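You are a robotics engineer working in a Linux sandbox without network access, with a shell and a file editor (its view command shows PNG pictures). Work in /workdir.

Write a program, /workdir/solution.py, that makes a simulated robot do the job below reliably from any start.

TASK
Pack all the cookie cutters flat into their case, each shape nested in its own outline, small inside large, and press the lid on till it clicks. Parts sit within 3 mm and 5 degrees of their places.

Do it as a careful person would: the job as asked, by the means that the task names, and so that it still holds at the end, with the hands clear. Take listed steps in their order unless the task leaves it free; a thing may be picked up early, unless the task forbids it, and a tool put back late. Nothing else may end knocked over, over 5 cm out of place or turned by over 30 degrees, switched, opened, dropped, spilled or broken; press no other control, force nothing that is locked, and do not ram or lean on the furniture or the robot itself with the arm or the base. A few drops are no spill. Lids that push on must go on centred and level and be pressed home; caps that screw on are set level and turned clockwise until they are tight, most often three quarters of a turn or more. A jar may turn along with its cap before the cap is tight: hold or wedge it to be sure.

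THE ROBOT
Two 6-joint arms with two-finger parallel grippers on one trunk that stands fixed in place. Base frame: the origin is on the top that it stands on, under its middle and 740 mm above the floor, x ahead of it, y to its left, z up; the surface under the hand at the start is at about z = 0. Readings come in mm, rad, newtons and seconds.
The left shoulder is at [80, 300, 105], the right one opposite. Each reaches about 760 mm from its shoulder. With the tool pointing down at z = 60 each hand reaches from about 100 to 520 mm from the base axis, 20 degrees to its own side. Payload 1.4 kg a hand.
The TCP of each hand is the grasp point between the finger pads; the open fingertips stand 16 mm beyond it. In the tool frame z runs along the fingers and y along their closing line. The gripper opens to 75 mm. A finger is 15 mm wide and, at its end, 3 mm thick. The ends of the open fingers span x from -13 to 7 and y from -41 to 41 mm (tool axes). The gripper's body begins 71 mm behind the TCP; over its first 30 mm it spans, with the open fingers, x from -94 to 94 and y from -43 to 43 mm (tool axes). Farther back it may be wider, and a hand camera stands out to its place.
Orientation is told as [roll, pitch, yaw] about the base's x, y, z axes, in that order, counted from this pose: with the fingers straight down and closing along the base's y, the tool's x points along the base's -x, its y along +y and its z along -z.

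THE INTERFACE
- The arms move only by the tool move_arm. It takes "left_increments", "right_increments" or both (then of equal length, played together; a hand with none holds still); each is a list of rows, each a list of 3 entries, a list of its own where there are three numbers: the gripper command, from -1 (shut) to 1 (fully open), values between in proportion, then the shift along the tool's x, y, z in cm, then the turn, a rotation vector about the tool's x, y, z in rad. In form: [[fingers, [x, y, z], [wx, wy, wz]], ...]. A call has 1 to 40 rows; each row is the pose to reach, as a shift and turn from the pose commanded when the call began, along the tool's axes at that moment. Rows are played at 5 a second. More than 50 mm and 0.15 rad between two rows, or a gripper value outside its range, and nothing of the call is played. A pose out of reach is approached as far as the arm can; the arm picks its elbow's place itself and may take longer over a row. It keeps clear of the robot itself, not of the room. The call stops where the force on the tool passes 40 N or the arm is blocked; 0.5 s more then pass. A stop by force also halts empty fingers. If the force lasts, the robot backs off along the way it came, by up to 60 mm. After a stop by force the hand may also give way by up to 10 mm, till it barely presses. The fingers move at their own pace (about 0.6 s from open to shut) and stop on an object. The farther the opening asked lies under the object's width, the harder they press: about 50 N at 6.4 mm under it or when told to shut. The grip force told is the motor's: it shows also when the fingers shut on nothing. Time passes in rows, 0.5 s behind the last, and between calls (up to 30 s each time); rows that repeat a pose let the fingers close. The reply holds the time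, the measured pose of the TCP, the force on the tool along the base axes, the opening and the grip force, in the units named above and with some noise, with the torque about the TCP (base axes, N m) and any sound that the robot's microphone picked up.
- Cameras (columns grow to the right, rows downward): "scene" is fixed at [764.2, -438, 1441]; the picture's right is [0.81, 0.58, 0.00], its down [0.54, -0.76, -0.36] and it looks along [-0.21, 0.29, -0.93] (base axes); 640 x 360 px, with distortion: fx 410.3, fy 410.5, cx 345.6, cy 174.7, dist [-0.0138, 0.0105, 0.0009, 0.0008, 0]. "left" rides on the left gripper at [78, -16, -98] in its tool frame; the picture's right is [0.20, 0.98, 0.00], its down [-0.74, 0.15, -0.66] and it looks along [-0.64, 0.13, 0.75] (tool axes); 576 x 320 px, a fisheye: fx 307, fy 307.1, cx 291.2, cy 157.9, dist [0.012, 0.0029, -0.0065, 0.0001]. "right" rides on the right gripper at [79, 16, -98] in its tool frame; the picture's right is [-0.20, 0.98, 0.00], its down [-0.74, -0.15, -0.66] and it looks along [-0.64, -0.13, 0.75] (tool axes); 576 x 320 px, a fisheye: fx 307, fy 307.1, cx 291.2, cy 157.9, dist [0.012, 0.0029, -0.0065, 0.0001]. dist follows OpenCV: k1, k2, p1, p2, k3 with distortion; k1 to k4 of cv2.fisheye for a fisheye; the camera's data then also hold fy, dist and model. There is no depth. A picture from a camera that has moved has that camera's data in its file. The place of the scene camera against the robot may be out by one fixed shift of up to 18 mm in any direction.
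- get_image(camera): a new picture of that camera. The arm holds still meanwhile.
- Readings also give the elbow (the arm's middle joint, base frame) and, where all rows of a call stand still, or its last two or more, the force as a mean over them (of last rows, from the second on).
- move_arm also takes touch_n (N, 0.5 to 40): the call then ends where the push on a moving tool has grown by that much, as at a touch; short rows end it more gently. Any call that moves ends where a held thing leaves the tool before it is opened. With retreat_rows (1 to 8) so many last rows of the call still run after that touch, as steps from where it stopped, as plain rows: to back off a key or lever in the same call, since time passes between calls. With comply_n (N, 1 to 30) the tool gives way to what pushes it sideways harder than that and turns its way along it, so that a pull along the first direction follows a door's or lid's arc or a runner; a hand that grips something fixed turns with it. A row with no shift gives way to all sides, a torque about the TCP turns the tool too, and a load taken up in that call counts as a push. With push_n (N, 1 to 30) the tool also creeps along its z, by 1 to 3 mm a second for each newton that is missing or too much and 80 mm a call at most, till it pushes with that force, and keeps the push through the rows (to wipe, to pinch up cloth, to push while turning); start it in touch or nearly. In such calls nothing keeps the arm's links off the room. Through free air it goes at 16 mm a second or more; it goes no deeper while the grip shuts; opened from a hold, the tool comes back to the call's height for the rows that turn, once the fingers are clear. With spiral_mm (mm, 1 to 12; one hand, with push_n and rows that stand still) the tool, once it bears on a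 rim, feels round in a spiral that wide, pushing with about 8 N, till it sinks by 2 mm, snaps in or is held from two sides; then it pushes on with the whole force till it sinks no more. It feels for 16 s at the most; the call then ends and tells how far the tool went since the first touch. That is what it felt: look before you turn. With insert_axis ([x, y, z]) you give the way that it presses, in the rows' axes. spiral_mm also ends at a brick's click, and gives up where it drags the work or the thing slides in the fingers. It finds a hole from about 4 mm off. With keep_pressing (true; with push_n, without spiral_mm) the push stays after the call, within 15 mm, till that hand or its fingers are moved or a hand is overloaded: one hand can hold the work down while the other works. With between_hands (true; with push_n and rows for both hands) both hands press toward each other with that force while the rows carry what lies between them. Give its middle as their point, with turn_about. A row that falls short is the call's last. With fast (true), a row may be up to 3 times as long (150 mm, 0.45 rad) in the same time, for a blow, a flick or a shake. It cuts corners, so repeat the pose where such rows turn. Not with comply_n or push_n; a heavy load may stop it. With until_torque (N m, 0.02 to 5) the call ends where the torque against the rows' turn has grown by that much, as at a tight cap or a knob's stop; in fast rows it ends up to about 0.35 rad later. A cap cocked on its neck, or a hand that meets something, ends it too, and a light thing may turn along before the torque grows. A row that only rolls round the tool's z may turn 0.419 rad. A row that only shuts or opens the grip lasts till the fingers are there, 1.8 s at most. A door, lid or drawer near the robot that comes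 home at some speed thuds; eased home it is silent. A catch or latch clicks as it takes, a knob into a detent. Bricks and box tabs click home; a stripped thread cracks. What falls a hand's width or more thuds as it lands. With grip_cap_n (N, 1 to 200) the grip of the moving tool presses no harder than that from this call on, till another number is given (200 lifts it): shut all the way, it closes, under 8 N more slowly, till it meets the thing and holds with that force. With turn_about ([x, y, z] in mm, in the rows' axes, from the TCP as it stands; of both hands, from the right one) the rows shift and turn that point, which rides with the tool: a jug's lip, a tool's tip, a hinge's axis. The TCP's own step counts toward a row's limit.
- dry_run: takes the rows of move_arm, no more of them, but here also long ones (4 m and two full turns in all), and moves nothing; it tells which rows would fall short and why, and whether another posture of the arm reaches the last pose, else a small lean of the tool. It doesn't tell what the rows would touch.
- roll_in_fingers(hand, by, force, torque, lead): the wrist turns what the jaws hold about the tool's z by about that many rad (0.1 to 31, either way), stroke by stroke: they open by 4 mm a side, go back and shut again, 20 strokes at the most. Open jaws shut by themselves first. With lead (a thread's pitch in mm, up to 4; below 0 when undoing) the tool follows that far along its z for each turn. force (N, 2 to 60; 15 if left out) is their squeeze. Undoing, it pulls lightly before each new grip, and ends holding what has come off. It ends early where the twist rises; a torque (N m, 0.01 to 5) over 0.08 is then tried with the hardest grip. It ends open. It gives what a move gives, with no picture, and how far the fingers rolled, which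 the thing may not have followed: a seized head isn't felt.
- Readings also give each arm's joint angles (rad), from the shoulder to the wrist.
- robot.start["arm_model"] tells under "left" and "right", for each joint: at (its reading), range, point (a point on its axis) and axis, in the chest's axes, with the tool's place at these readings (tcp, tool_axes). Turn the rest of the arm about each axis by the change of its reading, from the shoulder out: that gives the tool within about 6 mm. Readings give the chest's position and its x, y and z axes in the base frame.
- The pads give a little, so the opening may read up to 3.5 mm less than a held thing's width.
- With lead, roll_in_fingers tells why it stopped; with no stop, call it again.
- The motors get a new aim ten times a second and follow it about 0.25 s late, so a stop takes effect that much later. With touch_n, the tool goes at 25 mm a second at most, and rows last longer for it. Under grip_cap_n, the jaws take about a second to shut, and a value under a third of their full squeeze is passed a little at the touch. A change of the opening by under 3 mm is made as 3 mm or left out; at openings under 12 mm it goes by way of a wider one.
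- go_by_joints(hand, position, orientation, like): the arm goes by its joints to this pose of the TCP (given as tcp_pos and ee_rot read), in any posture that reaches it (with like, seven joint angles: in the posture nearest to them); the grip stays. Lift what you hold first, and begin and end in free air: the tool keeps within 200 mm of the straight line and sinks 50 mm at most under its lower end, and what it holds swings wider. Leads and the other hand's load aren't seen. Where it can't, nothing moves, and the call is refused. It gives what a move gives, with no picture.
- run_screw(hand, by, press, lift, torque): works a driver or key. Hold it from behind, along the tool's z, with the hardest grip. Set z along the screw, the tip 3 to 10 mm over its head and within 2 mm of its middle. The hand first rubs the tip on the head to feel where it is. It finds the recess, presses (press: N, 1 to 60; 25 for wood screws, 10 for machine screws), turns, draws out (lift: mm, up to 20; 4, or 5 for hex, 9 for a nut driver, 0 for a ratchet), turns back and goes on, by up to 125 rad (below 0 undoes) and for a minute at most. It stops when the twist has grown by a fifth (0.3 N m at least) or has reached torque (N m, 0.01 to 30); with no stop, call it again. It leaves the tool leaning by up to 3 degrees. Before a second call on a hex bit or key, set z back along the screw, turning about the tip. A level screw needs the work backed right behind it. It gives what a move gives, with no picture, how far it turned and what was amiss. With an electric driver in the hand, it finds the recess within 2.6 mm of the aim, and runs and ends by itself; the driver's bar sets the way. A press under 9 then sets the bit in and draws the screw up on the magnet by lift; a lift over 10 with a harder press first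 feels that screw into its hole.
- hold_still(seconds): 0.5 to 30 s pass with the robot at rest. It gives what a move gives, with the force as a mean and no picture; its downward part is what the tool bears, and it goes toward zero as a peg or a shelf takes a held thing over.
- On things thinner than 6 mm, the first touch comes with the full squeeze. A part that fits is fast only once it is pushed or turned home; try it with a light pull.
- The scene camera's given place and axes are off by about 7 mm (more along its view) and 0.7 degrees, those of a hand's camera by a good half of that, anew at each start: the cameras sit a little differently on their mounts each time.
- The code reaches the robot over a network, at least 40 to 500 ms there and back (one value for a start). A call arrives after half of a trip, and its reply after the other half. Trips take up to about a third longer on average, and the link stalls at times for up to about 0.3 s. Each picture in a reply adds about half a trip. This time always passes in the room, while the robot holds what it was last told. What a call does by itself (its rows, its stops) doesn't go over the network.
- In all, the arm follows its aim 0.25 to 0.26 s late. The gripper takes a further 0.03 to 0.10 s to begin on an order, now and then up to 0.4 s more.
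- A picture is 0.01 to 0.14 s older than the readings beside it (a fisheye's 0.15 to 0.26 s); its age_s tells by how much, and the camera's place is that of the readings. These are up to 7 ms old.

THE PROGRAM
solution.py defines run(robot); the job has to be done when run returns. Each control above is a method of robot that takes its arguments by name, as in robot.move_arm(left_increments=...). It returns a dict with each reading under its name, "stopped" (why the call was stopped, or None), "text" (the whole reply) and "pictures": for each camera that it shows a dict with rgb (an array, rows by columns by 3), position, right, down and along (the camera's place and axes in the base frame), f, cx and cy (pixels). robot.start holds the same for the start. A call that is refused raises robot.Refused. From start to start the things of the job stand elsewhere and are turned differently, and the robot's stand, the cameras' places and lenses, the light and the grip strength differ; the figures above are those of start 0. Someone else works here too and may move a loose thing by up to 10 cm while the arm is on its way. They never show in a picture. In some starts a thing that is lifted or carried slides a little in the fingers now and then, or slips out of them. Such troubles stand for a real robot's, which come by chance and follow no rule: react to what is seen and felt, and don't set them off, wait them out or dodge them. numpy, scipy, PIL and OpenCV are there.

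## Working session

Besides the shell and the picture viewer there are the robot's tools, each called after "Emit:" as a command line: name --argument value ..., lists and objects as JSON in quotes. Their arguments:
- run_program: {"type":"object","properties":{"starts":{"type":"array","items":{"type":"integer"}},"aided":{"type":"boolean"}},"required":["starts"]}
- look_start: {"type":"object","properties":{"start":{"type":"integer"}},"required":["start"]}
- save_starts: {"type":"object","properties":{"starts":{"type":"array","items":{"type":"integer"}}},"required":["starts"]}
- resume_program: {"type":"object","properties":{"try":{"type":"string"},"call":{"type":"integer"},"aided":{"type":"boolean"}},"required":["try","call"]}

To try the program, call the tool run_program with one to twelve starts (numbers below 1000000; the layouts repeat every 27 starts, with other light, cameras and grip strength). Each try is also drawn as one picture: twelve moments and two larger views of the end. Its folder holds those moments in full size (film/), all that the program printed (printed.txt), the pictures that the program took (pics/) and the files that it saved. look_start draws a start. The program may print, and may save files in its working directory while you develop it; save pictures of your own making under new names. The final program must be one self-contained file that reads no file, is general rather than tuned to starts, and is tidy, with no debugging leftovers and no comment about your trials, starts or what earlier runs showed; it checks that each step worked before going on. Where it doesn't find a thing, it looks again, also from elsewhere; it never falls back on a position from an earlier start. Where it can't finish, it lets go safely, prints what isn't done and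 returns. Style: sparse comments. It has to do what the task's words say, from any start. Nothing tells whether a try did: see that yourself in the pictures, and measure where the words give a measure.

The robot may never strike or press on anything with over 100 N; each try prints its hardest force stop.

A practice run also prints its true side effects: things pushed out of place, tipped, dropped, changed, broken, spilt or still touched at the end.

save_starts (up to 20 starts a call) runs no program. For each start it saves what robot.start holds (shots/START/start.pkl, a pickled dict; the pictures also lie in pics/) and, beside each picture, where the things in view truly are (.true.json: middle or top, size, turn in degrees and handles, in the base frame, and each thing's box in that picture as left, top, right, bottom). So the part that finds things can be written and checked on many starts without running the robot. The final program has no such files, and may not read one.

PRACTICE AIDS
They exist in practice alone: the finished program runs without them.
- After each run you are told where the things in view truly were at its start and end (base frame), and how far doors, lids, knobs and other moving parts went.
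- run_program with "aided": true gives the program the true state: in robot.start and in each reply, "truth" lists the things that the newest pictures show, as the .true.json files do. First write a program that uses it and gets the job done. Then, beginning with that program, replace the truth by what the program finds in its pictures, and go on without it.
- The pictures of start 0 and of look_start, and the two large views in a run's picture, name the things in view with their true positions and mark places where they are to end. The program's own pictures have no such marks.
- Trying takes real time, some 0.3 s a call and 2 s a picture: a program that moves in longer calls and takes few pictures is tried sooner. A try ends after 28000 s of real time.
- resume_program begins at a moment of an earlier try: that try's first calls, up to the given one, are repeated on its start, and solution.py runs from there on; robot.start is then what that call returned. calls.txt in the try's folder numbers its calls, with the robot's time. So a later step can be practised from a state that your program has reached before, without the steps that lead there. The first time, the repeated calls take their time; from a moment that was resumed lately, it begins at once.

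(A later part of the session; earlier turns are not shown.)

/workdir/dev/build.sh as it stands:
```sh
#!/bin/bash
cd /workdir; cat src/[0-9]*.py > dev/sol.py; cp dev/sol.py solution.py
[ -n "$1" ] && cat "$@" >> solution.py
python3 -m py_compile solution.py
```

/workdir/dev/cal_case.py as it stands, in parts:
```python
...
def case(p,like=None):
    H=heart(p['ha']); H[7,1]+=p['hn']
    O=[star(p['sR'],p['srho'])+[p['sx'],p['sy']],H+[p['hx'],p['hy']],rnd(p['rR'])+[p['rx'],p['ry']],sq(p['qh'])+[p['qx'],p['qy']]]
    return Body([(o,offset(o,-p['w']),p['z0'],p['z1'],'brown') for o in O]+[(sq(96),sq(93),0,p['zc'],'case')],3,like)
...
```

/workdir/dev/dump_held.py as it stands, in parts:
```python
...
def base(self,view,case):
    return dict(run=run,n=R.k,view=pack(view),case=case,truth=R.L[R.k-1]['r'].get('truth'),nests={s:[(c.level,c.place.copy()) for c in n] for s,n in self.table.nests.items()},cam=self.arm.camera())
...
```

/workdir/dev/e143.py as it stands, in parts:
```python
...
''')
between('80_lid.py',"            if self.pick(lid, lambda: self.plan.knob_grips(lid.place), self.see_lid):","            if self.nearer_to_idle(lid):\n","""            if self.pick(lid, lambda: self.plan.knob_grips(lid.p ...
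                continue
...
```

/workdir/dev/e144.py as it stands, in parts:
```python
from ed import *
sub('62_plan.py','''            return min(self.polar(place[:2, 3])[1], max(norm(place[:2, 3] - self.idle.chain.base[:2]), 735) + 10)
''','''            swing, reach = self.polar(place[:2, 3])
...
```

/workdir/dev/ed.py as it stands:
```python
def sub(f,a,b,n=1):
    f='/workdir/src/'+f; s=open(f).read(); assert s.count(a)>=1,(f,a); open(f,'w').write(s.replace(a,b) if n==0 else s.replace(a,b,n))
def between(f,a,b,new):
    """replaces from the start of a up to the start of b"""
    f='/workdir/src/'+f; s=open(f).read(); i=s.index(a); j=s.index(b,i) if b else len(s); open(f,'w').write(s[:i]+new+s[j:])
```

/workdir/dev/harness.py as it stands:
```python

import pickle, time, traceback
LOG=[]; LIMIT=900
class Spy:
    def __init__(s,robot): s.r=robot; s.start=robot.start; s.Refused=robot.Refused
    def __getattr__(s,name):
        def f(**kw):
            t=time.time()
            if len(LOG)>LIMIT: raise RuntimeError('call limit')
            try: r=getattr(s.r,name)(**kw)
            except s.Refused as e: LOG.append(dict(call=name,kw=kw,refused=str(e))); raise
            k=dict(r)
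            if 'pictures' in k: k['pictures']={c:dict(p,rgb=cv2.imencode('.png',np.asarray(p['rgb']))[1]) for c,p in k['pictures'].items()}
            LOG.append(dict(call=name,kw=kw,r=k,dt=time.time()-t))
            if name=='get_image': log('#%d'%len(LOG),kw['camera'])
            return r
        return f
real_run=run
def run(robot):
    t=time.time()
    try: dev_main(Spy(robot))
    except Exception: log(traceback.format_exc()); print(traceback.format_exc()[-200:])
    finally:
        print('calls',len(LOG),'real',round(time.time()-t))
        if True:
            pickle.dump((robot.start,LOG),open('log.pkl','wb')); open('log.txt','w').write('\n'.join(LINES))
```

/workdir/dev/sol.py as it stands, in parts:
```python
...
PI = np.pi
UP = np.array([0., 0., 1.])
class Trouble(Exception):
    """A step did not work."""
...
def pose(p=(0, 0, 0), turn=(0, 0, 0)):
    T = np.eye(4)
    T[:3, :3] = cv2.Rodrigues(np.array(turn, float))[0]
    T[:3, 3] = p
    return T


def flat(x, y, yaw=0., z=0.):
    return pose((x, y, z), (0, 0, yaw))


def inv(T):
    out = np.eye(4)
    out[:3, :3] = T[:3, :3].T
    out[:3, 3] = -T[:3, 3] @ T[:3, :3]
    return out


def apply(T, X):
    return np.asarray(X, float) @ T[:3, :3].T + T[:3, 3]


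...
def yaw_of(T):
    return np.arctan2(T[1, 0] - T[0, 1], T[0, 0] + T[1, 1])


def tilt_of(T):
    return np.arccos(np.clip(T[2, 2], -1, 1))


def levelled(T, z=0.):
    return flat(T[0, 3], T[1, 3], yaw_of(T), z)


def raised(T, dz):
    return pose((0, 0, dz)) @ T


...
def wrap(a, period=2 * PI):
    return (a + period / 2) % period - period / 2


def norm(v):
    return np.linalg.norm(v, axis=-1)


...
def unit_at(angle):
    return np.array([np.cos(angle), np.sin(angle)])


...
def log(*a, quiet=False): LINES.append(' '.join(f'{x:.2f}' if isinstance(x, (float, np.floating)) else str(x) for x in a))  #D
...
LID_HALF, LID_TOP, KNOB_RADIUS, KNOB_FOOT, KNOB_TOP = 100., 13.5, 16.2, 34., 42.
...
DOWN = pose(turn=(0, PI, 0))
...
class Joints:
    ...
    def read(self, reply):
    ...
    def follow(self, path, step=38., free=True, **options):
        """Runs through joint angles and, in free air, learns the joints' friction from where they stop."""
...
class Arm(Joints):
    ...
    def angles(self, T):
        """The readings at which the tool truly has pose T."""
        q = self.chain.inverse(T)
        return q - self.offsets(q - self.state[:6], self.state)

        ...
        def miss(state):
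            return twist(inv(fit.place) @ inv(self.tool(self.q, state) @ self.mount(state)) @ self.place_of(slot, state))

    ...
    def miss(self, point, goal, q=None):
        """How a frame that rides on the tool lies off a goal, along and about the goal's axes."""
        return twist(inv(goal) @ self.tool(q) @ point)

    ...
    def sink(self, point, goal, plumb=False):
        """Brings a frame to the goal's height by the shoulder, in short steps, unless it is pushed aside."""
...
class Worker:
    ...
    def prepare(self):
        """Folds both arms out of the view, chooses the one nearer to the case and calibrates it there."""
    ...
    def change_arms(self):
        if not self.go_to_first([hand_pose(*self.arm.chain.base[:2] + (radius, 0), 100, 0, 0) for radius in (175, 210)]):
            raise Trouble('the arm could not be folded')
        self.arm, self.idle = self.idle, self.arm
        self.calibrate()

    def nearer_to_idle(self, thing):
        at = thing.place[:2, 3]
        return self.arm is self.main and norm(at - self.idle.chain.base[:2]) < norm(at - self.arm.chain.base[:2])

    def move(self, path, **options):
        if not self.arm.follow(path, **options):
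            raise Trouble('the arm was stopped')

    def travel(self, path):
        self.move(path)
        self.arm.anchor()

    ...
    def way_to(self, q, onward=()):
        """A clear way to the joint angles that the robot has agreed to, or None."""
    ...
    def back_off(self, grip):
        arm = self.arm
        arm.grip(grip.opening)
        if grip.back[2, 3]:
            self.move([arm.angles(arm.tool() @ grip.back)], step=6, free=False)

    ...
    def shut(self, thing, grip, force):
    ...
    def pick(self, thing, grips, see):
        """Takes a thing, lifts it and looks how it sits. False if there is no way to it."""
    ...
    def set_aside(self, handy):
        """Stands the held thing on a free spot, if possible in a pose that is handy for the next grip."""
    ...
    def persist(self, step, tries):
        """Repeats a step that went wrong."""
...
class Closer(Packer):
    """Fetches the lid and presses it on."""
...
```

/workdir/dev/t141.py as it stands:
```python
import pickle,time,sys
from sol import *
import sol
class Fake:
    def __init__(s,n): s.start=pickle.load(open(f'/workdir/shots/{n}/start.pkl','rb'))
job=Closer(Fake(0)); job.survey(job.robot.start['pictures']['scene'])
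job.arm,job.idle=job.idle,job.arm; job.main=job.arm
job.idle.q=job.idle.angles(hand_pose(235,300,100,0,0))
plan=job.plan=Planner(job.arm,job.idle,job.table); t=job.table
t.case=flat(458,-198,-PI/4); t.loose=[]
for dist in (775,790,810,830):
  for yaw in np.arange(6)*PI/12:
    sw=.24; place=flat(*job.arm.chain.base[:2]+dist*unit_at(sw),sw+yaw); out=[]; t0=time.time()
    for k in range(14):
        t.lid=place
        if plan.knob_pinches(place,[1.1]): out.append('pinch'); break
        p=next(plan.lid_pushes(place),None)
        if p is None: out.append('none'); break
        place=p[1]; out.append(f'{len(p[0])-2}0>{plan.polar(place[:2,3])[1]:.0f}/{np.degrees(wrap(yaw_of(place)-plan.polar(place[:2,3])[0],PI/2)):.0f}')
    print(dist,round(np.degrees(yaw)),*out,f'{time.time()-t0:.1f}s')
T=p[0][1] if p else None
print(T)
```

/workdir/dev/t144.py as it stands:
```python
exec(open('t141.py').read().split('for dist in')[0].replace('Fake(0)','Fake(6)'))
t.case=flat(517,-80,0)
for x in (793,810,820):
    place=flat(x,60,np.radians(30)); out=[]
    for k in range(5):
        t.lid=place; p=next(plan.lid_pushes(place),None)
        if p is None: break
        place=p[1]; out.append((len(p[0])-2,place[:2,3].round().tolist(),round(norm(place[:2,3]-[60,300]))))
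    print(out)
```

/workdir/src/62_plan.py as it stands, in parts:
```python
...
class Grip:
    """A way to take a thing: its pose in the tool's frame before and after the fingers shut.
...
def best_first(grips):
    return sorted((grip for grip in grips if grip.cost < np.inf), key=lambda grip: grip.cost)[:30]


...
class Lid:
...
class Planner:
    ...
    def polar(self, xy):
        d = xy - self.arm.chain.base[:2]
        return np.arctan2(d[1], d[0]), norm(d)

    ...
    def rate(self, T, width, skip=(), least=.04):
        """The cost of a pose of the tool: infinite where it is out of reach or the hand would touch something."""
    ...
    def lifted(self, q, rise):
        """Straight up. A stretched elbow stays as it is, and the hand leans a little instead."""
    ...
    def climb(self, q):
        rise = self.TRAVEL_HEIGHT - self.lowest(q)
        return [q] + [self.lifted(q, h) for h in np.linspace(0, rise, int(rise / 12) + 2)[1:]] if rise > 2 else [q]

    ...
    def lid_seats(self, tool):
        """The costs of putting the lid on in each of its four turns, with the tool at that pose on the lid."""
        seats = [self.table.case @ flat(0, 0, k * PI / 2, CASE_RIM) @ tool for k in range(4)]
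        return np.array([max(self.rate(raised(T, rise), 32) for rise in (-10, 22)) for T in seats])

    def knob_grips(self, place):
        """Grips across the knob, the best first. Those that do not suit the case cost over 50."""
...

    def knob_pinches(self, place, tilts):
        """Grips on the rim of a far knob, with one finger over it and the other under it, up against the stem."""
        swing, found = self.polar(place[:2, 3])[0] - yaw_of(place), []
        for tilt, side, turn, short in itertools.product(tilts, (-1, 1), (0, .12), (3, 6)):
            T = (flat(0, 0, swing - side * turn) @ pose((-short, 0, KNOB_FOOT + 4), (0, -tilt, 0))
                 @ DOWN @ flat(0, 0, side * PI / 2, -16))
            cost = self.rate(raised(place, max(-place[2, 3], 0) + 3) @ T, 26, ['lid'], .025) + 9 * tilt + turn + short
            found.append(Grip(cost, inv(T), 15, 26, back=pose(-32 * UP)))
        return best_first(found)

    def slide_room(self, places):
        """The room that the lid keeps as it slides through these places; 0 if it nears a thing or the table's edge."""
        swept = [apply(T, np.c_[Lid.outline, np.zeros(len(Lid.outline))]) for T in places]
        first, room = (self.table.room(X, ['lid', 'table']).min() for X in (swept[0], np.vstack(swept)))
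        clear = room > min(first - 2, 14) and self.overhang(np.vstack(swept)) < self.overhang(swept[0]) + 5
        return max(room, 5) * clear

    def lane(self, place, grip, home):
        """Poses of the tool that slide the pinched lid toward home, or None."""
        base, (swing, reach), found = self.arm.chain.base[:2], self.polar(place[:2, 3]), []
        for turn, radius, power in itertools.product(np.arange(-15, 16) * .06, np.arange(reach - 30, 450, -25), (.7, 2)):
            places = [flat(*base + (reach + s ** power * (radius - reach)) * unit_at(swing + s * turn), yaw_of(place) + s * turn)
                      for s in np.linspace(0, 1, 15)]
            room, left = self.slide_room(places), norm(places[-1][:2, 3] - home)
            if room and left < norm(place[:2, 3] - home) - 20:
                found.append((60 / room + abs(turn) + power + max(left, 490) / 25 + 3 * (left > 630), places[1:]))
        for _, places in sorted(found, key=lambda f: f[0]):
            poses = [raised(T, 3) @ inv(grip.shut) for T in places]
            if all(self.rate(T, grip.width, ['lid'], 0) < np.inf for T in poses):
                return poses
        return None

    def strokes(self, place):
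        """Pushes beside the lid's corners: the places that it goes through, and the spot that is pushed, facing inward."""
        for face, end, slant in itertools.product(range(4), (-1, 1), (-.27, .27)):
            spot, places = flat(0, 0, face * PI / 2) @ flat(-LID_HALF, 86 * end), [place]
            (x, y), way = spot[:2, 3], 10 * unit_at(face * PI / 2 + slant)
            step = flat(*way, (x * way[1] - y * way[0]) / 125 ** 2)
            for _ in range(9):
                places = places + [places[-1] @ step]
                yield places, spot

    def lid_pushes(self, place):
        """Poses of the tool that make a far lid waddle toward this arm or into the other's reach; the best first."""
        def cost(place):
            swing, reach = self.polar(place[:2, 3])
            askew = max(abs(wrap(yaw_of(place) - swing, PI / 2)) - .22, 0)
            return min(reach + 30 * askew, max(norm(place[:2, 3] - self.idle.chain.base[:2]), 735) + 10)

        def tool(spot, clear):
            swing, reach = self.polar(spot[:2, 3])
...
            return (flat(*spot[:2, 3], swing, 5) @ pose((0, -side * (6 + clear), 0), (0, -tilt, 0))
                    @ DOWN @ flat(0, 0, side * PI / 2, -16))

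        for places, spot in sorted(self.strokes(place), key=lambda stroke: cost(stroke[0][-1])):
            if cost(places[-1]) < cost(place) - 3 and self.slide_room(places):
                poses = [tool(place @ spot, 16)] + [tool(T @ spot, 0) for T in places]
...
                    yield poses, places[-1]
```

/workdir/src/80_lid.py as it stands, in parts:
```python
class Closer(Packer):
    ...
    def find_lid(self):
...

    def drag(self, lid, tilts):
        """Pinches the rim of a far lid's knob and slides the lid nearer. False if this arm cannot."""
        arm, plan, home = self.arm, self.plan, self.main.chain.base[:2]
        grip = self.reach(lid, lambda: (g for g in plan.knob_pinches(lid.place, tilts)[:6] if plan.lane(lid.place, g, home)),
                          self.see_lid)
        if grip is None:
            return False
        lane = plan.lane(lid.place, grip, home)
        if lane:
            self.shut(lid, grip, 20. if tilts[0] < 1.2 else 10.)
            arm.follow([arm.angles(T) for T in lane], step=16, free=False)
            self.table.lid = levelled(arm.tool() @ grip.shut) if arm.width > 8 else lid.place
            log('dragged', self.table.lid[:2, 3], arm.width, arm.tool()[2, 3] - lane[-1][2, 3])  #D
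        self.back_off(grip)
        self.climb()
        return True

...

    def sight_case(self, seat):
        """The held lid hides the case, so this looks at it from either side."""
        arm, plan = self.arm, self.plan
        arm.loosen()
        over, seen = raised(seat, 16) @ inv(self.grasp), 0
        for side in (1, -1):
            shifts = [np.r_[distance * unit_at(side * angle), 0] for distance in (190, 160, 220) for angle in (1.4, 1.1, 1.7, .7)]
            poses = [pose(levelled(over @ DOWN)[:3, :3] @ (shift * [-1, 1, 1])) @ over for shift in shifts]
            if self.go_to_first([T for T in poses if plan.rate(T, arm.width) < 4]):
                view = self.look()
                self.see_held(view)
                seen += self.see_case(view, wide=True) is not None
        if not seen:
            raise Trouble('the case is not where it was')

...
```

```bash
cd /workdir/dev; cat > e145.py <<'E'
from ed import *
between('62_plan.py','    def knob_pinches','    def slide_room','''    def knob_pinches(self, place, steep):
        """Grips on the rim of a far knob, with one finger over it and the other under it. Steep ones hold better."""
        swing, found = self.polar(place[:2, 3])[0] - yaw_of(place), []
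        ways = [(1.06, 3), (1.11, 3), (1.16, 3)] if steep else [(1.22, 3), (1.28, 3), (1.32, 3), (1.32, 7), (1.32, 11)]
        for (tilt, short), side, turn in itertools.product(ways, (-1, 1), (0, .12, .24)):
            T = (flat(0, 0, swing - side * turn) @ pose((-short, 0, KNOB_FOOT + 4), (0, -tilt, 0))
                 @ DOWN @ flat(0, 0, side * PI / 2, -16))
            doubt = pose(np.r_[-5 * (tilt > 1.3) * unit_at(swing), max(-place[2, 3], 0) + 2])
            cost = self.rate(place @ doubt @ T, 26, ['lid'], .025 + .04 * steep) + 20 * tilt + turn + short
            found.append(Grip(cost, inv(T), 15, 26, back=pose(-32 * UP)))
        return best_first(found)

''')
between('62_plan.py','    def lane(self','        for _, places in sorted(found, key=lambda f: f[0]):','''    def lane(self, place, grip):
        """Poses of the tool that slide the pinched lid nearer, if possible straight in at first; or None."""
        base, (swing, reach), found = self.arm.chain.base[:2], self.polar(place[:2, 3]), []
        for turn, radius, power in itertools.product(np.arange(-15, 16) * .06, np.arange(reach - 30, 450, -25), (1, 2, .4)):
            places = [flat(*base + (reach + s * (radius - reach)) * unit_at(swing + s ** power * turn), yaw_of(place) + s ** power * turn)
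                      for s in np.linspace(0, 1, 15) ** (2 if power < 1 else 1)]
            room = self.slide_room(places)
            if room:
                found.append((60 / room + abs(turn) + 1 / power + max(radius, 490) / 25 + 3 * (radius > 630), places[1:]))
''')
between('62_plan.py','    def strokes(self, place):',None,'''    def lid_pushes(self, place):
        """Poses of the tool that push a far lid by a side, toward this arm or into the other's reach; the best first."""
        def distance(place):
            return min(self.polar(place[:2, 3])[1], max(norm(place[:2, 3] - self.idle.chain.base[:2]), 735) + 10)

        def tool(spot, clear):
            swing, reach = self.polar(spot[:2, 3])
            side, tilt = np.sign(np.sin(yaw_of(spot) - swing)), np.interp(reach, (500, 700, 758), (.05, .8, 1.12))
            return (flat(*spot[:2, 3], swing, 5) @ pose((0, -side * (6 + clear), 0), (0, -tilt, 0))
                    @ DOWN @ flat(0, 0, side * PI / 2, -16))

        strokes = []
        for face, lever in itertools.product(np.arange(4) * PI / 2, (-86, -65, -40, 0, 40, 65, 86)):
            spot, places = flat(0, 0, face) @ flat(-LID_HALF, lever), [place]
            for _ in range(9):
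                places = places + [places[-1] @ flat(*10 * unit_at(face), -10 * lever / 125 ** 2)]
                strokes.append((distance(places[-1]) + len(places) / 2, places, spot))
        for left, places, spot in sorted(strokes, key=lambda stroke: stroke[0]):
            if left < distance(place) - 7 and self.slide_room(places):
                poses = [tool(place @ spot, 16)] + [tool(T @ spot, -6) for T in places]
                if all(self.rate(raised(T, 3), 0, ['lid'] * (k > 0), .015) < np.inf for k, T in enumerate(poses)):
                    yield poses, places[-1]


''')
between('80_lid.py','    def drag(self, lid, tilts):','    def sight_case','''    def drag(self, lid, steep):
        """Pinches the rim of a far lid's knob and slides the lid nearer. False if this arm cannot."""
        arm, plan = self.arm, self.plan
        grip = self.reach(lid, lambda: (g for g in plan.knob_pinches(lid.place, steep)[:8] if plan.lane(lid.place, g)), self.see_lid)
        if grip is None:
            return False
        lane = plan.lane(lid.place, grip)
        if lane:
            self.shut(lid, grip, 20. if steep else 10.)
            arm.follow([arm.angles(T) for T in lane], step=16, free=False)
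            self.table.lid = levelled(arm.tool() @ grip.shut)
            log('dragged', self.table.lid[:2, 3], arm.width, arm.tool()[2, 3] - lane[-1][2, 3])  #D
        self.back_off(grip)
        self.climb()
        return True

    def push(self, lid):
        """Pushes a far lid from the side with the shut fingers. False if that gains nothing."""
        arm = self.arm
        for poses, place in itertools.islice(self.plan.lid_pushes(levelled(lid.place)), 6):
            stroke, tip = [arm.angles(T) for T in poses], pose(apply(poses[0], 16 * UP))
            path = self.way_to(self.plan.lifted(stroke[0], 30), stroke)
            if path:
                arm.opening = 0
                self.travel(path)
                self.move([self.plan.lifted(stroke[0], rise) for rise in (20, 10, 0)], step=12, free=False)
                arm.sink(inv(poses[0]) @ tip, tip)
                log('push from', arm.miss(np.eye(4), poses[0])[:3], apply(arm.tool(), (0, 0, 16)), 'lid', lid.place[:2, 3], yaw_of(lid.place), self.plan.polar(lid.place[:2, 3])[1])  #D
                self.table.lid = place
                self.move(stroke[1:], step=8, free=False)
                log('push to', arm.miss(np.eye(4), poses[-1])[:3], apply(arm.tool(), (0, 0, 16)), 'lid', place[:2, 3], yaw_of(place), self.plan.polar(place[:2, 3])[1])  #D
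                self.move([arm.angles(arm.tool() @ pose((-8, 0, 0)))], step=8, free=False)
                self.climb()
                return True
        return False

    def take_lid(self):
        """Picks the lid up, after bringing it nearer if it is far. False if this arm gets no further."""
        for attempt in range(14):
            lid = self.find_lid()
            if self.pick(lid, lambda: self.plan.knob_grips(lid.place), self.see_lid):
                return True
            if not (attempt % 4 == 3 and self.push(lid) or self.drag(lid, steep=True) or attempt < 4 and self.push(lid)
                    or not self.nearer_to_idle(lid) and self.drag(lid, steep=False)):
                return False
        raise Trouble('the lid could not be brought near')

    def fetch_lid(self):
        """Ends with the lid in a grip that suits the case."""
        for regrips in range(6):
            if self.held is not None:
                suits = tilt_of(self.grasp @ DOWN) < .38 and self.plan.lid_seats(inv(self.grasp)).min() < np.inf
                if self.arm is self.main and self.attempts < 3 and (suits or regrips > 3):
                    return
                self.set_aside(lambda place: any(grip.cost < 50 for grip in self.plan.knob_grips(place)))
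            if self.arm is not self.main:
                self.change_arms()
            if not self.take_lid() and self.nearer_to_idle(Lid(self.table.lid)):
                self.change_arms()
                self.take_lid()
            if self.held is None:
                raise Trouble('the lid is out of reach')
        raise Trouble('the lid could not be gripped well')

''')
E
PYTHONPATH=. python3 e145.py; ./build.sh; sed -i 's/plan.knob_pinches(place,\[1.1\])/plan.knob_pinches(place,True)/; s/for dist in (775,790,810,830)/for dist in (750,765,775,790)/' t141.py; python3 t141.py; python3 t144.py; cat > t147.py <<'E'
exec(open('t141.py').read().split('for dist in')[0])
for d in (710,730,750,760,765,770,775,780,785,790,795,800,805):
    place=flat(*job.arm.chain.base[:2]+d*unit_at(.24),.5); t.lid=place
    o=[]
    for steep in (True,False):
        G=plan.knob_pinches(place,steep)
        if G:
            T=inv(G[0].open); t0=time.time(); L=plan.lane(place,G[0])
            o.append((round(tilt_of(T@DOWN),2),round(norm(apply(T,(0,0,16))[:2])),L and [round(plan.polar((X@G[0].shut)[:2,3])[1]) for X in L[::4]],round(time.time()-t0,1)))
    print(d,o)
E
python3 t147.py
```

```text
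750 0 pinch 0.0s
750 15 pinch 0.0s
750 30 pinch 0.0s
750 45 pinch 0.0s
750 60 pinch 0.0s
750 75 pinch 0.0s
765 0 pinch 0.0s
765 15 pinch 0.0s
765 30 pinch 0.0s
765 45 pinch 0.0s
765 60 pinch 0.0s
765 75 pinch 0.0s
775 0 none 0.1s
775 15 none 0.1s
775 30 90>712/-27 pinch 0.0s
775 45 90>731/11 pinch 0.1s
775 60 90>712/27 pinch 0.0s
775 75 none 0.1s
790 0 none 0.1s
790 15 none 0.1s
790 30 90>727/-27 pinch 0.0s
790 45 90>746/11 pinch 0.1s
790 60 90>727/27 pinch 0.0s
790 75 none 0.1s
None
[(5, [773.0, 106.0], 739)]
[(4, [792.0, 96.0], 760), (4, [775.0, 132.0], 735)]
[(5, [799.0, 105.0], 764), (5, [778.0, 151.0], 734)]
710 [(np.float64(1.06), 3, [694, 628, 562, 496], 0.4), (np.float64(1.22), 3, [694, 628, 562, 496], 0.4)]
730 [(np.float64(1.06), 3, [714, 648, 582, 516], 0.4), (np.float64(1.22), 3, [714, 648, 582, 516], 0.4)]
750 [(np.float64(1.06), 3, [732, 659, 586, 513], 0.4), (np.float64(1.22), 3, [732, 659, 586, 513], 0.4)]
760 [(np.float64(1.11), 3, [740, 660, 580, 500], 0.5), (np.float64(1.22), 3, [740, 660, 580, 500], 0.5)]
765 [(np.float64(1.16), 3, [745, 665, 585, 505], 0.5), (np.float64(1.22), 3, [745, 665, 585, 505], 0.5)]
770 [(np.float64(1.16), 3, [750, 670, 590, 510], 0.5), (np.float64(1.22), 3, [750, 670, 590, 510], 0.5)]
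775 [(np.float64(1.22), 3, [755, 675, 595, 515], 0.5)]
780 [(np.float64(1.32), 3, [758, 671, 584, 497], 0.5)]
785 [(np.float64(1.32), 3, [763, 676, 589, 502], 0.5)]
790 [(np.float64(1.32), 3, [768, 681, 594, 507], 0.5)]
795 [(np.float64(1.32), 3, [773, 686, 599, 512], 0.5)]
800 [(np.float64(1.32), 11, [776, 682, 588, 494], 0.5)]
805 []
```

```bash
cd /workdir/dev; cat > e146.py <<'E'
from ed import *
between('62_plan.py','        for turn, radius, power in','        for _, places in sorted(found, key=lambda f: f[0]):','''        for turn, radius, (a, b) in itertools.product(np.arange(-15, 16) * .06, np.arange(reach - 30, 450, -25), ((1, 2), (2, 1))):
            places = [flat(*base + (reach + s ** a * (radius - reach)) * unit_at(swing + s ** b * turn), yaw_of(place) + s ** b * turn)
                      for s in np.linspace(0, 1, 15)]
            room = self.slide_room(places)
            if room:
                found.append((60 / room + abs(turn) + 2 * a + max(radius, 490) / 25 + 3 * (radius > 630), places[1:]))
''')
sub('62_plan.py',"['lid'] * (k > 0), .015)","['lid'] * (k > 0), .025)")
E
PYTHONPATH=. python3 e146.py; ./build.sh; python3 t141.py | tail -13; python3 t144.py; python3 t147.py | tail -9
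cat > m10.py <<'E'
LIMIT=330
def dev_main(robot):
    P=Closer(robot)
    P.prepare(); P.table.loose=[]; P.table.list_cutters=lambda spots:None
    fl=P.find_lid
    def find():
        lid=fl(); t=[t for t in P.arm.reply.get('truth',[]) if 'lid' in t['name']]
        log('LIDAT',P.arm.side,lid.place[:2,3],P.plan.polar(lid.place[:2,3])[1],np.degrees(wrap(yaw_of(lid.place)-P.plan.polar(lid.place[:2,3])[0],PI/2)),[(x['centre'],x['yaw']) for x in t]); return lid
    P.find_lid=find
    P.persist(P.fetch_lid,5); print('HELD')
E
cd ..; dev/build.sh dev/harness.py dev/m10.py
```

```text
775 0 none 0.0s
775 15 none 0.1s
775 30 none 0.1s
775 45 none 0.1s
775 60 none 0.1s
775 75 none 0.1s
790 0 none 0.0s
790 15 none 0.1s
790 30 none 0.1s
790 45 none 0.1s
790 60 none 0.1s
790 75 none 0.1s
None
[(5, [773.0, 106.0], 739)]
[]
[]
765 [(np.float64(1.16), 3, [747, 674, 601, 528], 0.3), (np.float64(1.22), 3, [747, 674, 601, 528], 0.3)]
770 [(np.float64(1.16), 3, [752, 679, 606, 533], 0.3), (np.float64(1.22), 3, [752, 679, 606, 533], 0.3)]
775 [(np.float64(1.22), 3, [755, 675, 595, 515], 0.3)]
780 [(np.float64(1.32), 3, [778, 741, 654, 517], 0.3)]
785 [(np.float64(1.32), 3, [783, 746, 659, 522], 0.3)]
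790 [(np.float64(1.32), 3, [788, 751, 664, 527], 0.3)]
795 [(np.float64(1.32), 3, [793, 756, 669, 532], 0.3)]
800 [(np.float64(1.32), 11, [798, 758, 664, 515], 0.3)]
805 []
```

Emit:
run_program --starts '[0,3,357,54,30,33]' --aided false

```text
start 0: the program ran to its end; ended at 168 s after 109 calls; force stops 0; side effects: cc lid is still touched; picture: runs/062_start0/film.png
truly, at the start (base frame, mm): large star cutter middle [208.0, 167.0, 11.0], turned 174.0 degrees; medium star cutter middle [325.0, -356.0, 11.0], turned -27.0 degrees; small star cutter middle [585.0, -144.0, 11.0], turned -52.0 degrees; large heart cutter middle [501.0, -429.0, 11.0], turned -73.0 degrees; medium heart cutter middle [331.0, -25.0, 11.0], turned 37.0 degrees; small heart cutter middle [649.0, -197.0, 11.0], turned -175.0 degrees; large round cutter middle [610.0, -498.0, 11.0], turned -43.0 degrees; medium round cutter middle [231.0, -176.0, 11.0], turned -63.0 degrees; small round cutter middle [622.0, -373.0, 11.0], turned -83.0 degrees; tiny round cutter middle [184.0, -65.0, 11.0], turned -57.0 degrees; large square cutter middle [708.0, -286.0, 11.0], turned -104.0 degrees; medium square cutter middle [106.0, -161.0, 11.0], turned -46.0 degrees; small square cutter middle [299.0, -119.0, 11.0], turned 46.0 degrees; cutter case lid middle [805.0, -118.0, 21.0], turned 120.0 degrees; cookie cutter case middle [438.0, -198.0, 18.0], turned -45.0 degrees
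truly, at the end (base frame, mm): large star cutter middle [201.0, 170.0, 11.0], turned 175.0 degrees; medium star cutter middle [325.0, -356.0, 11.0], turned -27.0 degrees; small star cutter middle [585.0, -144.0, 11.0], turned -52.0 degrees; large heart cutter middle [501.0, -429.0, 11.0], turned -73.0 degrees; medium heart cutter middle [342.0, -16.0, 11.0], turned 38.0 degrees; small heart cutter middle [649.0, -197.0, 11.0], turned -175.0 degrees; large round cutter middle [610.0, -498.0, 11.0], turned -43.0 degrees; medium round cutter middle [231.0, -176.0, 11.0], turned -63.0 degrees; small round cutter middle [622.0, -373.0, 11.0], turned -83.0 degrees; tiny round cutter middle [200.0, -55.0, 11.0], turned -58.0 degrees; large square cutter middle [708.0, -286.0, 11.0], turned -104.0 degrees; medium square cutter middle [106.0, -161.0, 11.0], turned -46.0 degrees; small square cutter middle [299.0, -119.0, 11.0], turned 46.0 degrees; cutter case lid middle [266.0, 27.0, 82.0], turned 179.0 degrees; cookie cutter case middle [438.0, -198.0, 18.0], turned -45.0 degrees
Trying again: the lid does not come down on the table.
Trying again: the lid does not come down on the table.
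HELD
calls 109 real 224

start 3: the program ran to its end; ended at 198 s after 112 calls; force stops 0; side effects: cc lid is still touched; picture: runs/062_start3/film.png
truly, at the start (base frame, mm): large star cutter middle [362.0, 130.0, 11.0], turned 155.0 degrees; medium star cutter middle [127.0, -39.0, 11.0], turned -95.0 degrees; small star cutter middle [327.0, -364.0, 11.0], turned 94.0 degrees; large heart cutter middle [425.0, -616.0, 11.0], turned -151.0 degrees; medium heart cutter middle [245.0, -151.0, 11.0], turned -132.0 degrees; small heart cutter middle [498.0, -462.0, 11.0], turned -113.0 degrees; large round cutter middle [788.0, -521.0, 11.0], turned 0.0 degrees; medium round cutter middle [206.0, -248.0, 11.0], turned -38.0 degrees; small round cutter middle [753.0, -373.0, 11.0], turned -32.0 degrees; tiny round cutter middle [228.0, -63.0, 11.0], turned -61.0 degrees; large square cutter middle [278.0, -294.0, 11.0], turned 119.0 degrees; medium square cutter middle [425.0, 10.0, 11.0], turned -146.0 degrees; small square cutter middle [485.0, -52.0, 11.0], turned -9.0 degrees; cutter case lid middle [807.0, -121.0, 21.0], turned 89.0 degrees; cookie cutter case middle [438.0, -198.0, 18.0], turned -45.0 degrees
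truly, at the end (base frame, mm): large star cutter middle [379.0, 134.0, 11.0], turned 155.0 degrees; medium star cutter middle [127.0, -39.0, 11.0], turned -95.0 degrees; small star cutter middle [333.0, -360.0, 11.0], turned 95.0 degrees; large heart cutter middle [425.0, -616.0, 11.0], turned -151.0 degrees; medium heart cutter middle [245.0, -151.0, 11.0], turned -132.0 degrees; small heart cutter middle [510.0, -465.0, 11.0], turned -113.0 degrees; large round cutter middle [788.0, -521.0, 11.0], turned 0.0 degrees; medium round cutter middle [206.0, -248.0, 11.0], turned -38.0 degrees; small round cutter middle [746.0, -404.0, 11.0], turned -33.0 degrees; tiny round cutter middle [239.0, -60.0, 11.0], turned -62.0 degrees; large square cutter middle [278.0, -294.0, 11.0], turned 119.0 degrees; medium square cutter middle [425.0, 10.0, 11.0], turned -146.0 degrees; small square cutter middle [485.0, -52.0, 11.0], turned -9.0 degrees; cutter case lid middle [361.0, -479.0, 85.0], turned 90.0 degrees; cookie cutter case middle [438.0, -198.0, 18.0], turned -45.0 degrees
Trying again: the lid does not come down on the table.
Trying again: the lid does not come down on the table.
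HELD
calls 112 real 250

start 357: the program ran to its end; ended at 604 s after 331 calls; force stops 0; side effects: none; picture: runs/062_start357/film.png
truly, at the start (base frame, mm): large star cutter middle [73.0, -132.0, 11.0], turned 39.0 degrees; medium star cutter middle [333.0, -105.0, 11.0], turned -92.0 degrees; small star cutter middle [485.0, 115.0, 11.0], turned -56.0 degrees; large heart cutter middle [614.0, -233.0, 11.0], turned -57.0 degrees; medium heart cutter middle [257.0, 14.0, 11.0], turned 72.0 degrees; small heart cutter middle [517.0, -244.0, 11.0], turned 140.0 degrees; large round cutter middle [803.0, -160.0, 11.0], turned 114.0 degrees; medium round cutter middle [422.0, -275.0, 11.0], turned 130.0 degrees; small round cutter middle [741.0, -325.0, 11.0], turned 137.0 degrees; tiny round cutter middle [257.0, -59.0, 11.0], turned -163.0 degrees; large square cutter middle [489.0, 215.0, 11.0], turned 108.0 degrees; medium square cutter middle [334.0, -383.0, 11.0], turned -94.0 degrees; small square cutter middle [255.0, 188.0, 11.0], turned 112.0 degrees; cutter case lid middle [793.0, 60.0, 21.0], turned 30.0 degrees; cookie cutter case middle [500.0, -80.0, 18.0], turned 0.0 degrees
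truly, at the end (base frame, mm): large star cutter middle [73.0, -132.0, 11.0], turned 39.0 degrees; medium star cutter middle [333.0, -105.0, 11.0], turned -92.0 degrees; small star cutter middle [485.0, 115.0, 11.0], turned -56.0 degrees; large heart cutter middle [614.0, -233.0, 11.0], turned -57.0 degrees; medium heart cutter middle [257.0, 14.0, 11.0], turned 72.0 degrees; small heart cutter middle [517.0, -244.0, 11.0], turned 140.0 degrees; large round cutter middle [803.0, -160.0, 11.0], turned 114.0 degrees; medium round cutter middle [422.0, -275.0, 11.0], turned 130.0 degrees; small round cutter middle [741.0, -325.0, 11.0], turned 137.0 degrees; tiny round cutter middle [257.0, -59.0, 11.0], turned -163.0 degrees; large square cutter middle [489.0, 215.0, 11.0], turned 108.0 degrees; medium square cutter middle [334.0, -383.0, 11.0], turned -94.0 degrees; small square cutter middle [255.0, 188.0, 11.0], turned 112.0 degrees; cutter case lid middle [828.0, 136.0, 21.0], turned 12.0 degrees; cookie cutter case middle [500.0, -80.0, 18.0], turned 0.0 degrees
Trying again: the fingers missed the lid.
Trying again: the fingers missed the lid.
^^^^^^^^^^^^^^^^^^^^^^^^
  File "solution.py", line 2594, in f
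    if len(LOG)>LIMIT: raise RuntimeError('call limit')
                       ^^^^^^^^^^^^^^^^^^^^^^^^^^^^^^^^
RuntimeError: call limit

calls 331 real 633

start 54: the program ran to its end; ended at 493 s after 183 calls; force stops 0; side effects: none; picture: runs/062_start54/film.png
truly, at the start (base frame, mm): large star cutter middle [208.0, 167.0, 11.0], turned 174.0 degrees; medium star cutter middle [325.0, -356.0, 11.0], turned -27.0 degrees; small star cutter middle [585.0, -144.0, 11.0], turned -52.0 degrees; large heart cutter middle [501.0, -429.0, 11.0], turned -73.0 degrees; medium heart cutter middle [331.0, -25.0, 11.0], turned 37.0 degrees; small heart cutter middle [649.0, -197.0, 11.0], turned -175.0 degrees; large round cutter middle [610.0, -498.0, 11.0], turned -43.0 degrees; medium round cutter middle [231.0, -176.0, 11.0], turned -63.0 degrees; small round cutter middle [622.0, -373.0, 11.0], turned -83.0 degrees; tiny round cutter middle [184.0, -65.0, 11.0], turned -57.0 degrees; large square cutter middle [708.0, -286.0, 11.0], turned -104.0 degrees; medium square cutter middle [106.0, -161.0, 11.0], turned -46.0 degrees; small square cutter middle [299.0, -119.0, 11.0], turned 46.0 degrees; cutter case lid middle [805.0, -118.0, 21.0], turned 120.0 degrees; cookie cutter case middle [438.0, -198.0, 18.0], turned -45.0 degrees
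truly, at the end (base frame, mm): large star cutter middle [208.0, 167.0, 11.0], turned 174.0 degrees; medium star cutter middle [325.0, -356.0, 11.0], turned -27.0 degrees; small star cutter middle [585.0, -144.0, 11.0], turned -52.0 degrees; large heart cutter middle [501.0, -429.0, 11.0], turned -73.0 degrees; medium heart cutter middle [331.0, -25.0, 11.0], turned 37.0 degrees; small heart cutter middle [649.0, -197.0, 11.0], turned -175.0 degrees; large round cutter middle [610.0, -498.0, 11.0], turned -43.0 degrees; medium round cutter middle [231.0, -176.0, 11.0], turned -63.0 degrees; small round cutter middle [622.0, -373.0, 11.0], turned -83.0 degrees; tiny round cutter middle [184.0, -65.0, 11.0], turned -57.0 degrees; large square cutter middle [708.0, -286.0, 11.0], turned -104.0 degrees; medium square cutter middle [106.0, -161.0, 11.0], turned -46.0 degrees; small square cutter middle [299.0, -119.0, 11.0], turned 46.0 degrees; cutter case lid middle [815.0, -89.0, 21.0], turned 118.0 degrees; cookie cutter case middle [438.0, -198.0, 18.0], turned -45.0 degrees
Trying again: the fingers missed the lid.
Trying again: the fingers missed the lid.
Trying again: the fingers missed the lid.
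Trying again: the fingers missed the lid.
dev_main
    P.persist(P.fetch_lid,5); print('HELD')
    ~~~~~~~~~^^^^^^^^^^^^^^^
  File "solution.py", line 2067, in persist
    raise Trouble(trouble)
<run_path>.Trouble: the fingers missed the lid

calls 183 real 507

start 30: the program ran to its end; ended at 261 s after 139 calls; force stops 0; side effects: cc lid is still touched; picture: runs/062_start30/film.png
truly, at the start (base frame, mm): large star cutter middle [362.0, 130.0, 11.0], turned 155.0 degrees; medium star cutter middle [127.0, -39.0, 11.0], turned -95.0 degrees; small star cutter middle [327.0, -364.0, 11.0], turned 94.0 degrees; large heart cutter middle [425.0, -616.0, 11.0], turned -151.0 degrees; medium heart cutter middle [245.0, -151.0, 11.0], turned -132.0 degrees; small heart cutter middle [498.0, -462.0, 11.0], turned -113.0 degrees; large round cutter middle [788.0, -521.0, 11.0], turned 0.0 degrees; medium round cutter middle [206.0, -248.0, 11.0], turned -38.0 degrees; small round cutter middle [753.0, -373.0, 11.0], turned -32.0 degrees; tiny round cutter middle [228.0, -63.0, 11.0], turned -61.0 degrees; large square cutter middle [278.0, -294.0, 11.0], turned 119.0 degrees; medium square cutter middle [425.0, 10.0, 11.0], turned -146.0 degrees; small square cutter middle [485.0, -52.0, 11.0], turned -9.0 degrees; cutter case lid middle [807.0, -121.0, 21.0], turned 89.0 degrees; cookie cutter case middle [438.0, -198.0, 18.0], turned -45.0 degrees
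truly, at the end (base frame, mm): large star cutter middle [378.0, 135.0, 11.0], turned 155.0 degrees; medium star cutter middle [127.0, -39.0, 11.0], turned -95.0 degrees; small star cutter middle [336.0, -358.0, 11.0], turned 95.0 degrees; large heart cutter middle [425.0, -616.0, 11.0], turned -151.0 degrees; medium heart cutter middle [246.0, -150.0, 11.0], turned -132.0 degrees; small heart cutter middle [509.0, -464.0, 11.0], turned -112.0 degrees; large round cutter middle [788.0, -521.0, 11.0], turned 0.0 degrees; medium round cutter middle [206.0, -248.0, 11.0], turned -38.0 degrees; small round cutter middle [748.0, -399.0, 11.0], turned -32.0 degrees; large square cutter middle [278.0, -294.0, 11.0], turned 119.0 degrees; medium square cutter middle [425.0, 10.0, 11.0], turned -146.0 degrees; small square cutter middle [485.0, -52.0, 11.0], turned -9.0 degrees; cutter case lid middle [284.0, 41.0, 87.0], turned 97.0 degrees; cookie cutter case middle [438.0, -198.0, 18.0], turned -45.0 degrees
Trying again: the lid does not come down on the table.
Trying again: the lid does not come down on the table.
Trying again: the lid does not come down on the table.
Trying again: the lid does not come down on the table.
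HELD
calls 139 real 357

start 33: the program ran to its end; ended at 581 s after 331 calls; force stops 0; side effects: none; picture: runs/062_start33/film.png
truly, at the start (base frame, mm): large star cutter middle [73.0, -132.0, 11.0], turned 39.0 degrees; medium star cutter middle [333.0, -105.0, 11.0], turned -92.0 degrees; small star cutter middle [485.0, 115.0, 11.0], turned -56.0 degrees; large heart cutter middle [614.0, -233.0, 11.0], turned -57.0 degrees; medium heart cutter middle [257.0, 14.0, 11.0], turned 72.0 degrees; small heart cutter middle [517.0, -244.0, 11.0], turned 140.0 degrees; large round cutter middle [803.0, -160.0, 11.0], turned 114.0 degrees; medium round cutter middle [422.0, -275.0, 11.0], turned 130.0 degrees; small round cutter middle [741.0, -325.0, 11.0], turned 137.0 degrees; tiny round cutter middle [257.0, -59.0, 11.0], turned -163.0 degrees; large square cutter middle [489.0, 215.0, 11.0], turned 108.0 degrees; medium square cutter middle [334.0, -383.0, 11.0], turned -94.0 degrees; small square cutter middle [255.0, 188.0, 11.0], turned 112.0 degrees; cutter case lid middle [793.0, 60.0, 21.0], turned 30.0 degrees; cookie cutter case middle [500.0, -80.0, 18.0], turned 0.0 degrees
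truly, at the end (base frame, mm): large star cutter middle [73.0, -132.0, 11.0], turned 39.0 degrees; medium star cutter middle [333.0, -105.0, 11.0], turned -92.0 degrees; small star cutter middle [485.0, 115.0, 11.0], turned -56.0 degrees; large heart cutter middle [614.0, -233.0, 11.0], turned -57.0 degrees; medium heart cutter middle [257.0, 14.0, 11.0], turned 72.0 degrees; small heart cutter middle [517.0, -244.0, 11.0], turned 140.0 degrees; large round cutter middle [803.0, -160.0, 11.0], turned 114.0 degrees; medium round cutter middle [422.0, -275.0, 11.0], turned 130.0 degrees; small round cutter middle [741.0, -325.0, 11.0], turned 137.0 degrees; tiny round cutter middle [257.0, -59.0, 11.0], turned -163.0 degrees; large square cutter middle [489.0, 215.0, 11.0], turned 108.0 degrees; medium square cutter middle [334.0, -383.0, 11.0], turned -94.0 degrees; small square cutter middle [255.0, 188.0, 11.0], turned 112.0 degrees; cutter case lid middle [827.0, 138.0, 21.0], turned 13.0 degrees; cookie cutter case middle [500.0, -80.0, 18.0], turned 0.0 degrees
Trying again: the fingers missed the lid.
Trying again: the fingers missed the lid.
^^^^^^^^^^^^^^^^^^^^^^^^
  File "solution.py", line 2594, in f
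    if len(LOG)>LIMIT: raise RuntimeError('call limit')
                       ^^^^^^^^^^^^^^^^^^^^^^^^^^^^^^^^
RuntimeError: call limit

calls 331 real 607
```

```bash
cd /workdir; for r in 062_start357 062_start33 062_start54 062_start0 062_start3 062_start30; do echo == $r; grep -E "^(LIDAT|push|dragged|take|TROUBLE|pick)" runs/$r/log.txt | sed 's/\[\]//' | cut -c1-130 | head -24; done
```

```text
== 062_start357
LIDAT right [795.6  57.8] 817.98 3.61 
push from [ 1.5  0.3 -1.9] [774.9 -91.6   6.1] lid [795.6  57.8] 0.52 817.98
push to [-8.8  3.5  0.3] [705.8   5.6   7.6] lid [771.7 123.2] 0.13 827.97
LIDAT right [788.2 124. ] 842.55 -20.07 
LIDAT left [799.3 134.2] 757.73 23.43 
pick lid [799.3 134.2  -0.9] cost 26.32 q [ -228.3  1055.6  1041.9    -3.6  -220.7 -1678.2] tilt 1.11 26
take lid 15 18.30 [ 6.3 -3.6  0.1]
dragged [788.2 139. ] 0.00 -9.68
LIDAT left [808.1 138.6] 765.37 24.10 
pick lid [808.1 138.6   0. ] cost 27.82 q [ -221.8  1103.7  1006.2   -67.7  -219.4 -1654.4] tilt 1.16 26
take lid 15 16.90 [ 4.1 -1.   1.4]
dragged [802.1 141.2] 0.00 -8.52
LIDAT left [820.5 138.1] 777.54 24.31 
pick lid [820.5 138.1   0.2] cost 30.21 q [ -223.2  1174.8  1048.1  -345.   -236.  -1617. ] tilt 1.32 26
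take lid 15 16.30 [ 6.2 -2.7 -0.7]
dragged [814.6 136.4] 0.00 -1.60
LIDAT left [826.9 137.2] 784.00 24.40 
pick lid [826.9 137.2   0. ] cost 30.88 q [ -222.1  1201.3   994.2  -320.6  -241.1 -1621. ] tilt 1.32 26
take lid 15 14.70 [1.8 0.8 0.1]
dragged [816.1 136.8] 0.00 -10.87
LIDAT left [833.1 136.3] 790.30 24.28 
pick lid [833.1 136.3  -0. ] cost 32.29 q [ -221.7  1232.9   930.4  -288.2  -244.6 -1623.8] tilt 1.32 26
take lid 15 0.00 [ 1.7 -0.9  1.6]
TROUBLE the fingers missed the lid 
== 062_start33
LIDAT right [794.3  57.8] 816.93 3.67 
push from [-0.  -0.7 -1.6] [774.1 -93.1   5.2] lid [794.3  57.8] 0.52 816.93
push to [-8.8  3.3 -0.4] [704.1   5.2   7.9] lid [770.3 123.1] 0.13 826.86
LIDAT right [787.4 123.5] 841.74 -19.73 
LIDAT left [798.8 136.6] 756.79 24.38 
pick lid [798.8 136.6  -0.8] cost 26.17 q [ -225.5  1047.5  1056.     -8.5  -216.2 -1675.3] tilt 1.11 26
take lid 15 18.20 [ 6.6 -3.4  1.3]
dragged [789.4 141.6] 0.00 -11.27
LIDAT left [810.1 140.8] 766.93 24.90 
pick lid [810.1 140.8   0.1] cost 28.17 q [ -218.6  1113.6   985.6   -55.7  -218.1 -1656.2] tilt 1.16 26
take lid 15 17.80 [ 2.7  0.1 -0. ]
dragged [800.5 141.7] 0.00 -4.21
LIDAT left [818. 139.] 774.99 24.95 
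pick lid [818.  139.    0.1] cost 29.75 q [ -220.   1148.9   980.6  -146.3  -227.7 -1647.7] tilt 1.22 26
take lid 15 17.10 [0.9 0.5 4.1]
dragged [802.6 143. ] 0.00 -7.35
LIDAT left [822.4 138.1] 779.50 24.91 
pick lid [822.4 138.1   0. ] cost 30.44 q [ -221.4  1186.7  1021.4  -325.6  -238.6 -1625.8] tilt 1.32 26
take lid 15 16.10 [ 6.5 -0.9 -0.8]
dragged [809.7 140.2] 0.00 -10.82
LIDAT left [827.3 136.5] 784.62 25.45 
pick lid [827.3 136.5  -0.1] cost 31.09 q [ -221.6  1208.7   977.5  -309.   -243.6 -1625.6] tilt 1.32 26
take lid 15 0.00 [ 3.1 -2.3  4.3]
TROUBLE the fingers missed the lid 
== 062_start54
LIDAT right [ 822.2 -107. ] 786.43 15.87 
pick lid [ 822.2 -107.    -0.3] cost 31.05 q [ 261.9 1194.4  995.2 -303.4  269.5 1613.5] tilt 1.32 26
take lid 15 15.90 [ 4.9 -2.7 -0.9]
dragged [802.2 -60.9] 0.00 -1.52
LIDAT right [822.  -82.4] 792.66 12.41 
pick lid [822.  -82.4  -0.1] cost 33.15 q [  265.3  1243.4   906.8  -268.9  -217.6 -1645.4] tilt 1.32 26
take lid 15 0.00 [-0.7  1.7 -7.8]
TROUBLE the fingers missed the lid 
LIDAT right [825.2 -79.3] 796.58 12.37 
pick lid [825.2 -79.3  -0.5] cost 37.01 q [  264.8  1237.    916.2  -271.6  -218.4 -1645. ] tilt 1.32 26
take lid 15 0.00 [-1.3 -0.5 -6.7]
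TROUBLE the fingers missed the lid 
LIDAT right [824.8 -78.7] 796.34 12.44 
pick lid [824.8 -78.7  -0.4] cost 36.87 q [  265.3  1235.6   920.8  -275.7  -217.8 -1644.2] tilt 1.32 26
take lid 15 0.00 [ 0.3 -1.7 -0.8]
TROUBLE the fingers missed the lid 
LIDAT right [824.8 -74.8] 797.42 12.39 
pick lid [824.8 -74.8  -0.3] cost 37.37 q [  269.5  1242.    909.   -271.2  -218.6 -1644.6] tilt 1.32 26
take lid 15 0.00 [-3.2  2.8 -7.9]
TROUBLE the fingers missed the lid 
LIDAT right [827.8 -78.9] 799.17 12.38 
pick lid [827.8 -78.9  -0. ] cost 38.32 q [  263.2  1254.3   884.8  -261.   -219.5 -1645.3] tilt 1.32 26
take lid 15 0.00 [ -4.8   1.7 -10.5]
TROUBLE the fingers missed the lid 
== 062_start0
LIDAT right [ 822.1 -106.6] 786.36 16.19 
pick lid [ 822.1 -106.6   -0.2] cost 31.06 q [  237.1  1195.2   993.2  -301.8  -218.4 -1649.9] tilt 1.32 26
take lid 15 16.00 [ 5.3 -0.5 -1. ]
dragged [347.2 176.4] 0.00 2.12
LIDAT right [359.6 186. ] 570.93 8.93 
pick lid [359.6 186.    0.2] cost 52.54 q [1019.4  953.8  801.6  913.3   21.6  -10.9] tilt 0.52 60
take lid 32.40 31.20 [-0.4  0.7 -0.7]
TROUBLE the lid does not come down on the table 
TROUBLE the lid does not come down on the table 
LIDAT right [275.2  18.8] 384.70 34.12 
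pick lid [275.2  18.8   7.5] cost 0.72 q [ 983.2  706.9 1171.9 1360.3   87.7  299.6] tilt 0.00 60
take lid 32.40 31.00 [-0.1 -0.9  0.5]
== 062_start3
LIDAT right [ 809.5 -121.7] 770.37 -15.36 
pick lid [ 809.5 -121.7   -0.3] cost 28.86 q [ 243.2 1118.7  966.   -88.   221.8 1718.1] tilt 1.16 26
take lid 15 17.80 [ 6.5  1.7 -1.7]
dragged [ 670.9 -325.7] 0.00 -2.87
LIDAT right [ 691.2 -285.8] 631.26 -7.08 
pick lid [ 691.2 -285.8    0.7] cost 53.47 q [ 22.1 940.9 942.2 453.7  -0.5  57. ] tilt 0.80 60
take lid 32.40 31.10 [-0.4  0.   0.3]
TROUBLE the lid does not come down on the table 
TROUBLE the lid does not come down on the table 
LIDAT right [ 354.4 -474.5] 341.99 30.93 
pick lid [ 354.4 -474.5    7.8] cost 0.35 q [-578.2  555.8 1432.6 1224.1  -80.2   10.1] tilt 0.00 60
take lid 32.40 31.10 [-1.4  0.3  0.1]
== 062_start30
LIDAT right [ 810.8 -120.4] 771.93 -15.22 
pick lid [ 810.8 -120.4   -0.4] cost 29.27 q [  227.4  1121.5   957.7   -82.9  -231.3 -1620.8] tilt 1.16 26
take lid 15 17.70 [ 5.7  0.9 -1.6]
dragged [ 670.9 -322.7] 0.00 -2.02
LIDAT right [ 684.5 -298.5] 624.48 -1.87 
pick lid [ 684.5 -298.5    3. ] cost 53.39 q [   3.1  907.3 1008.   428.2   -4.4   54.5] tilt 0.80 60
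pick lid [ 697.  -273.3   -0.1] cost 53.62 q [ 42.8 984.3 879.6 479.7  -3.4  54.2] tilt 0.80 60
take lid 32.40 31.20 [0.9 0.1 1. ]
TROUBLE the lid does not come down on the table 
TROUBLE the lid does not come down on the table 
TROUBLE the lid does not come down on the table 
TROUBLE the lid does not come down on the table 
LIDAT right [284.5  32. ] 400.79 41.54 
pick lid [284.5  32.   22. ] cost 0.42 q [1039.9  701.9 1133.8 1301.   131.7  117.1] tilt 0.00 60
take lid 32.40 31.20 [-0.7 -1.3  0.2]
```

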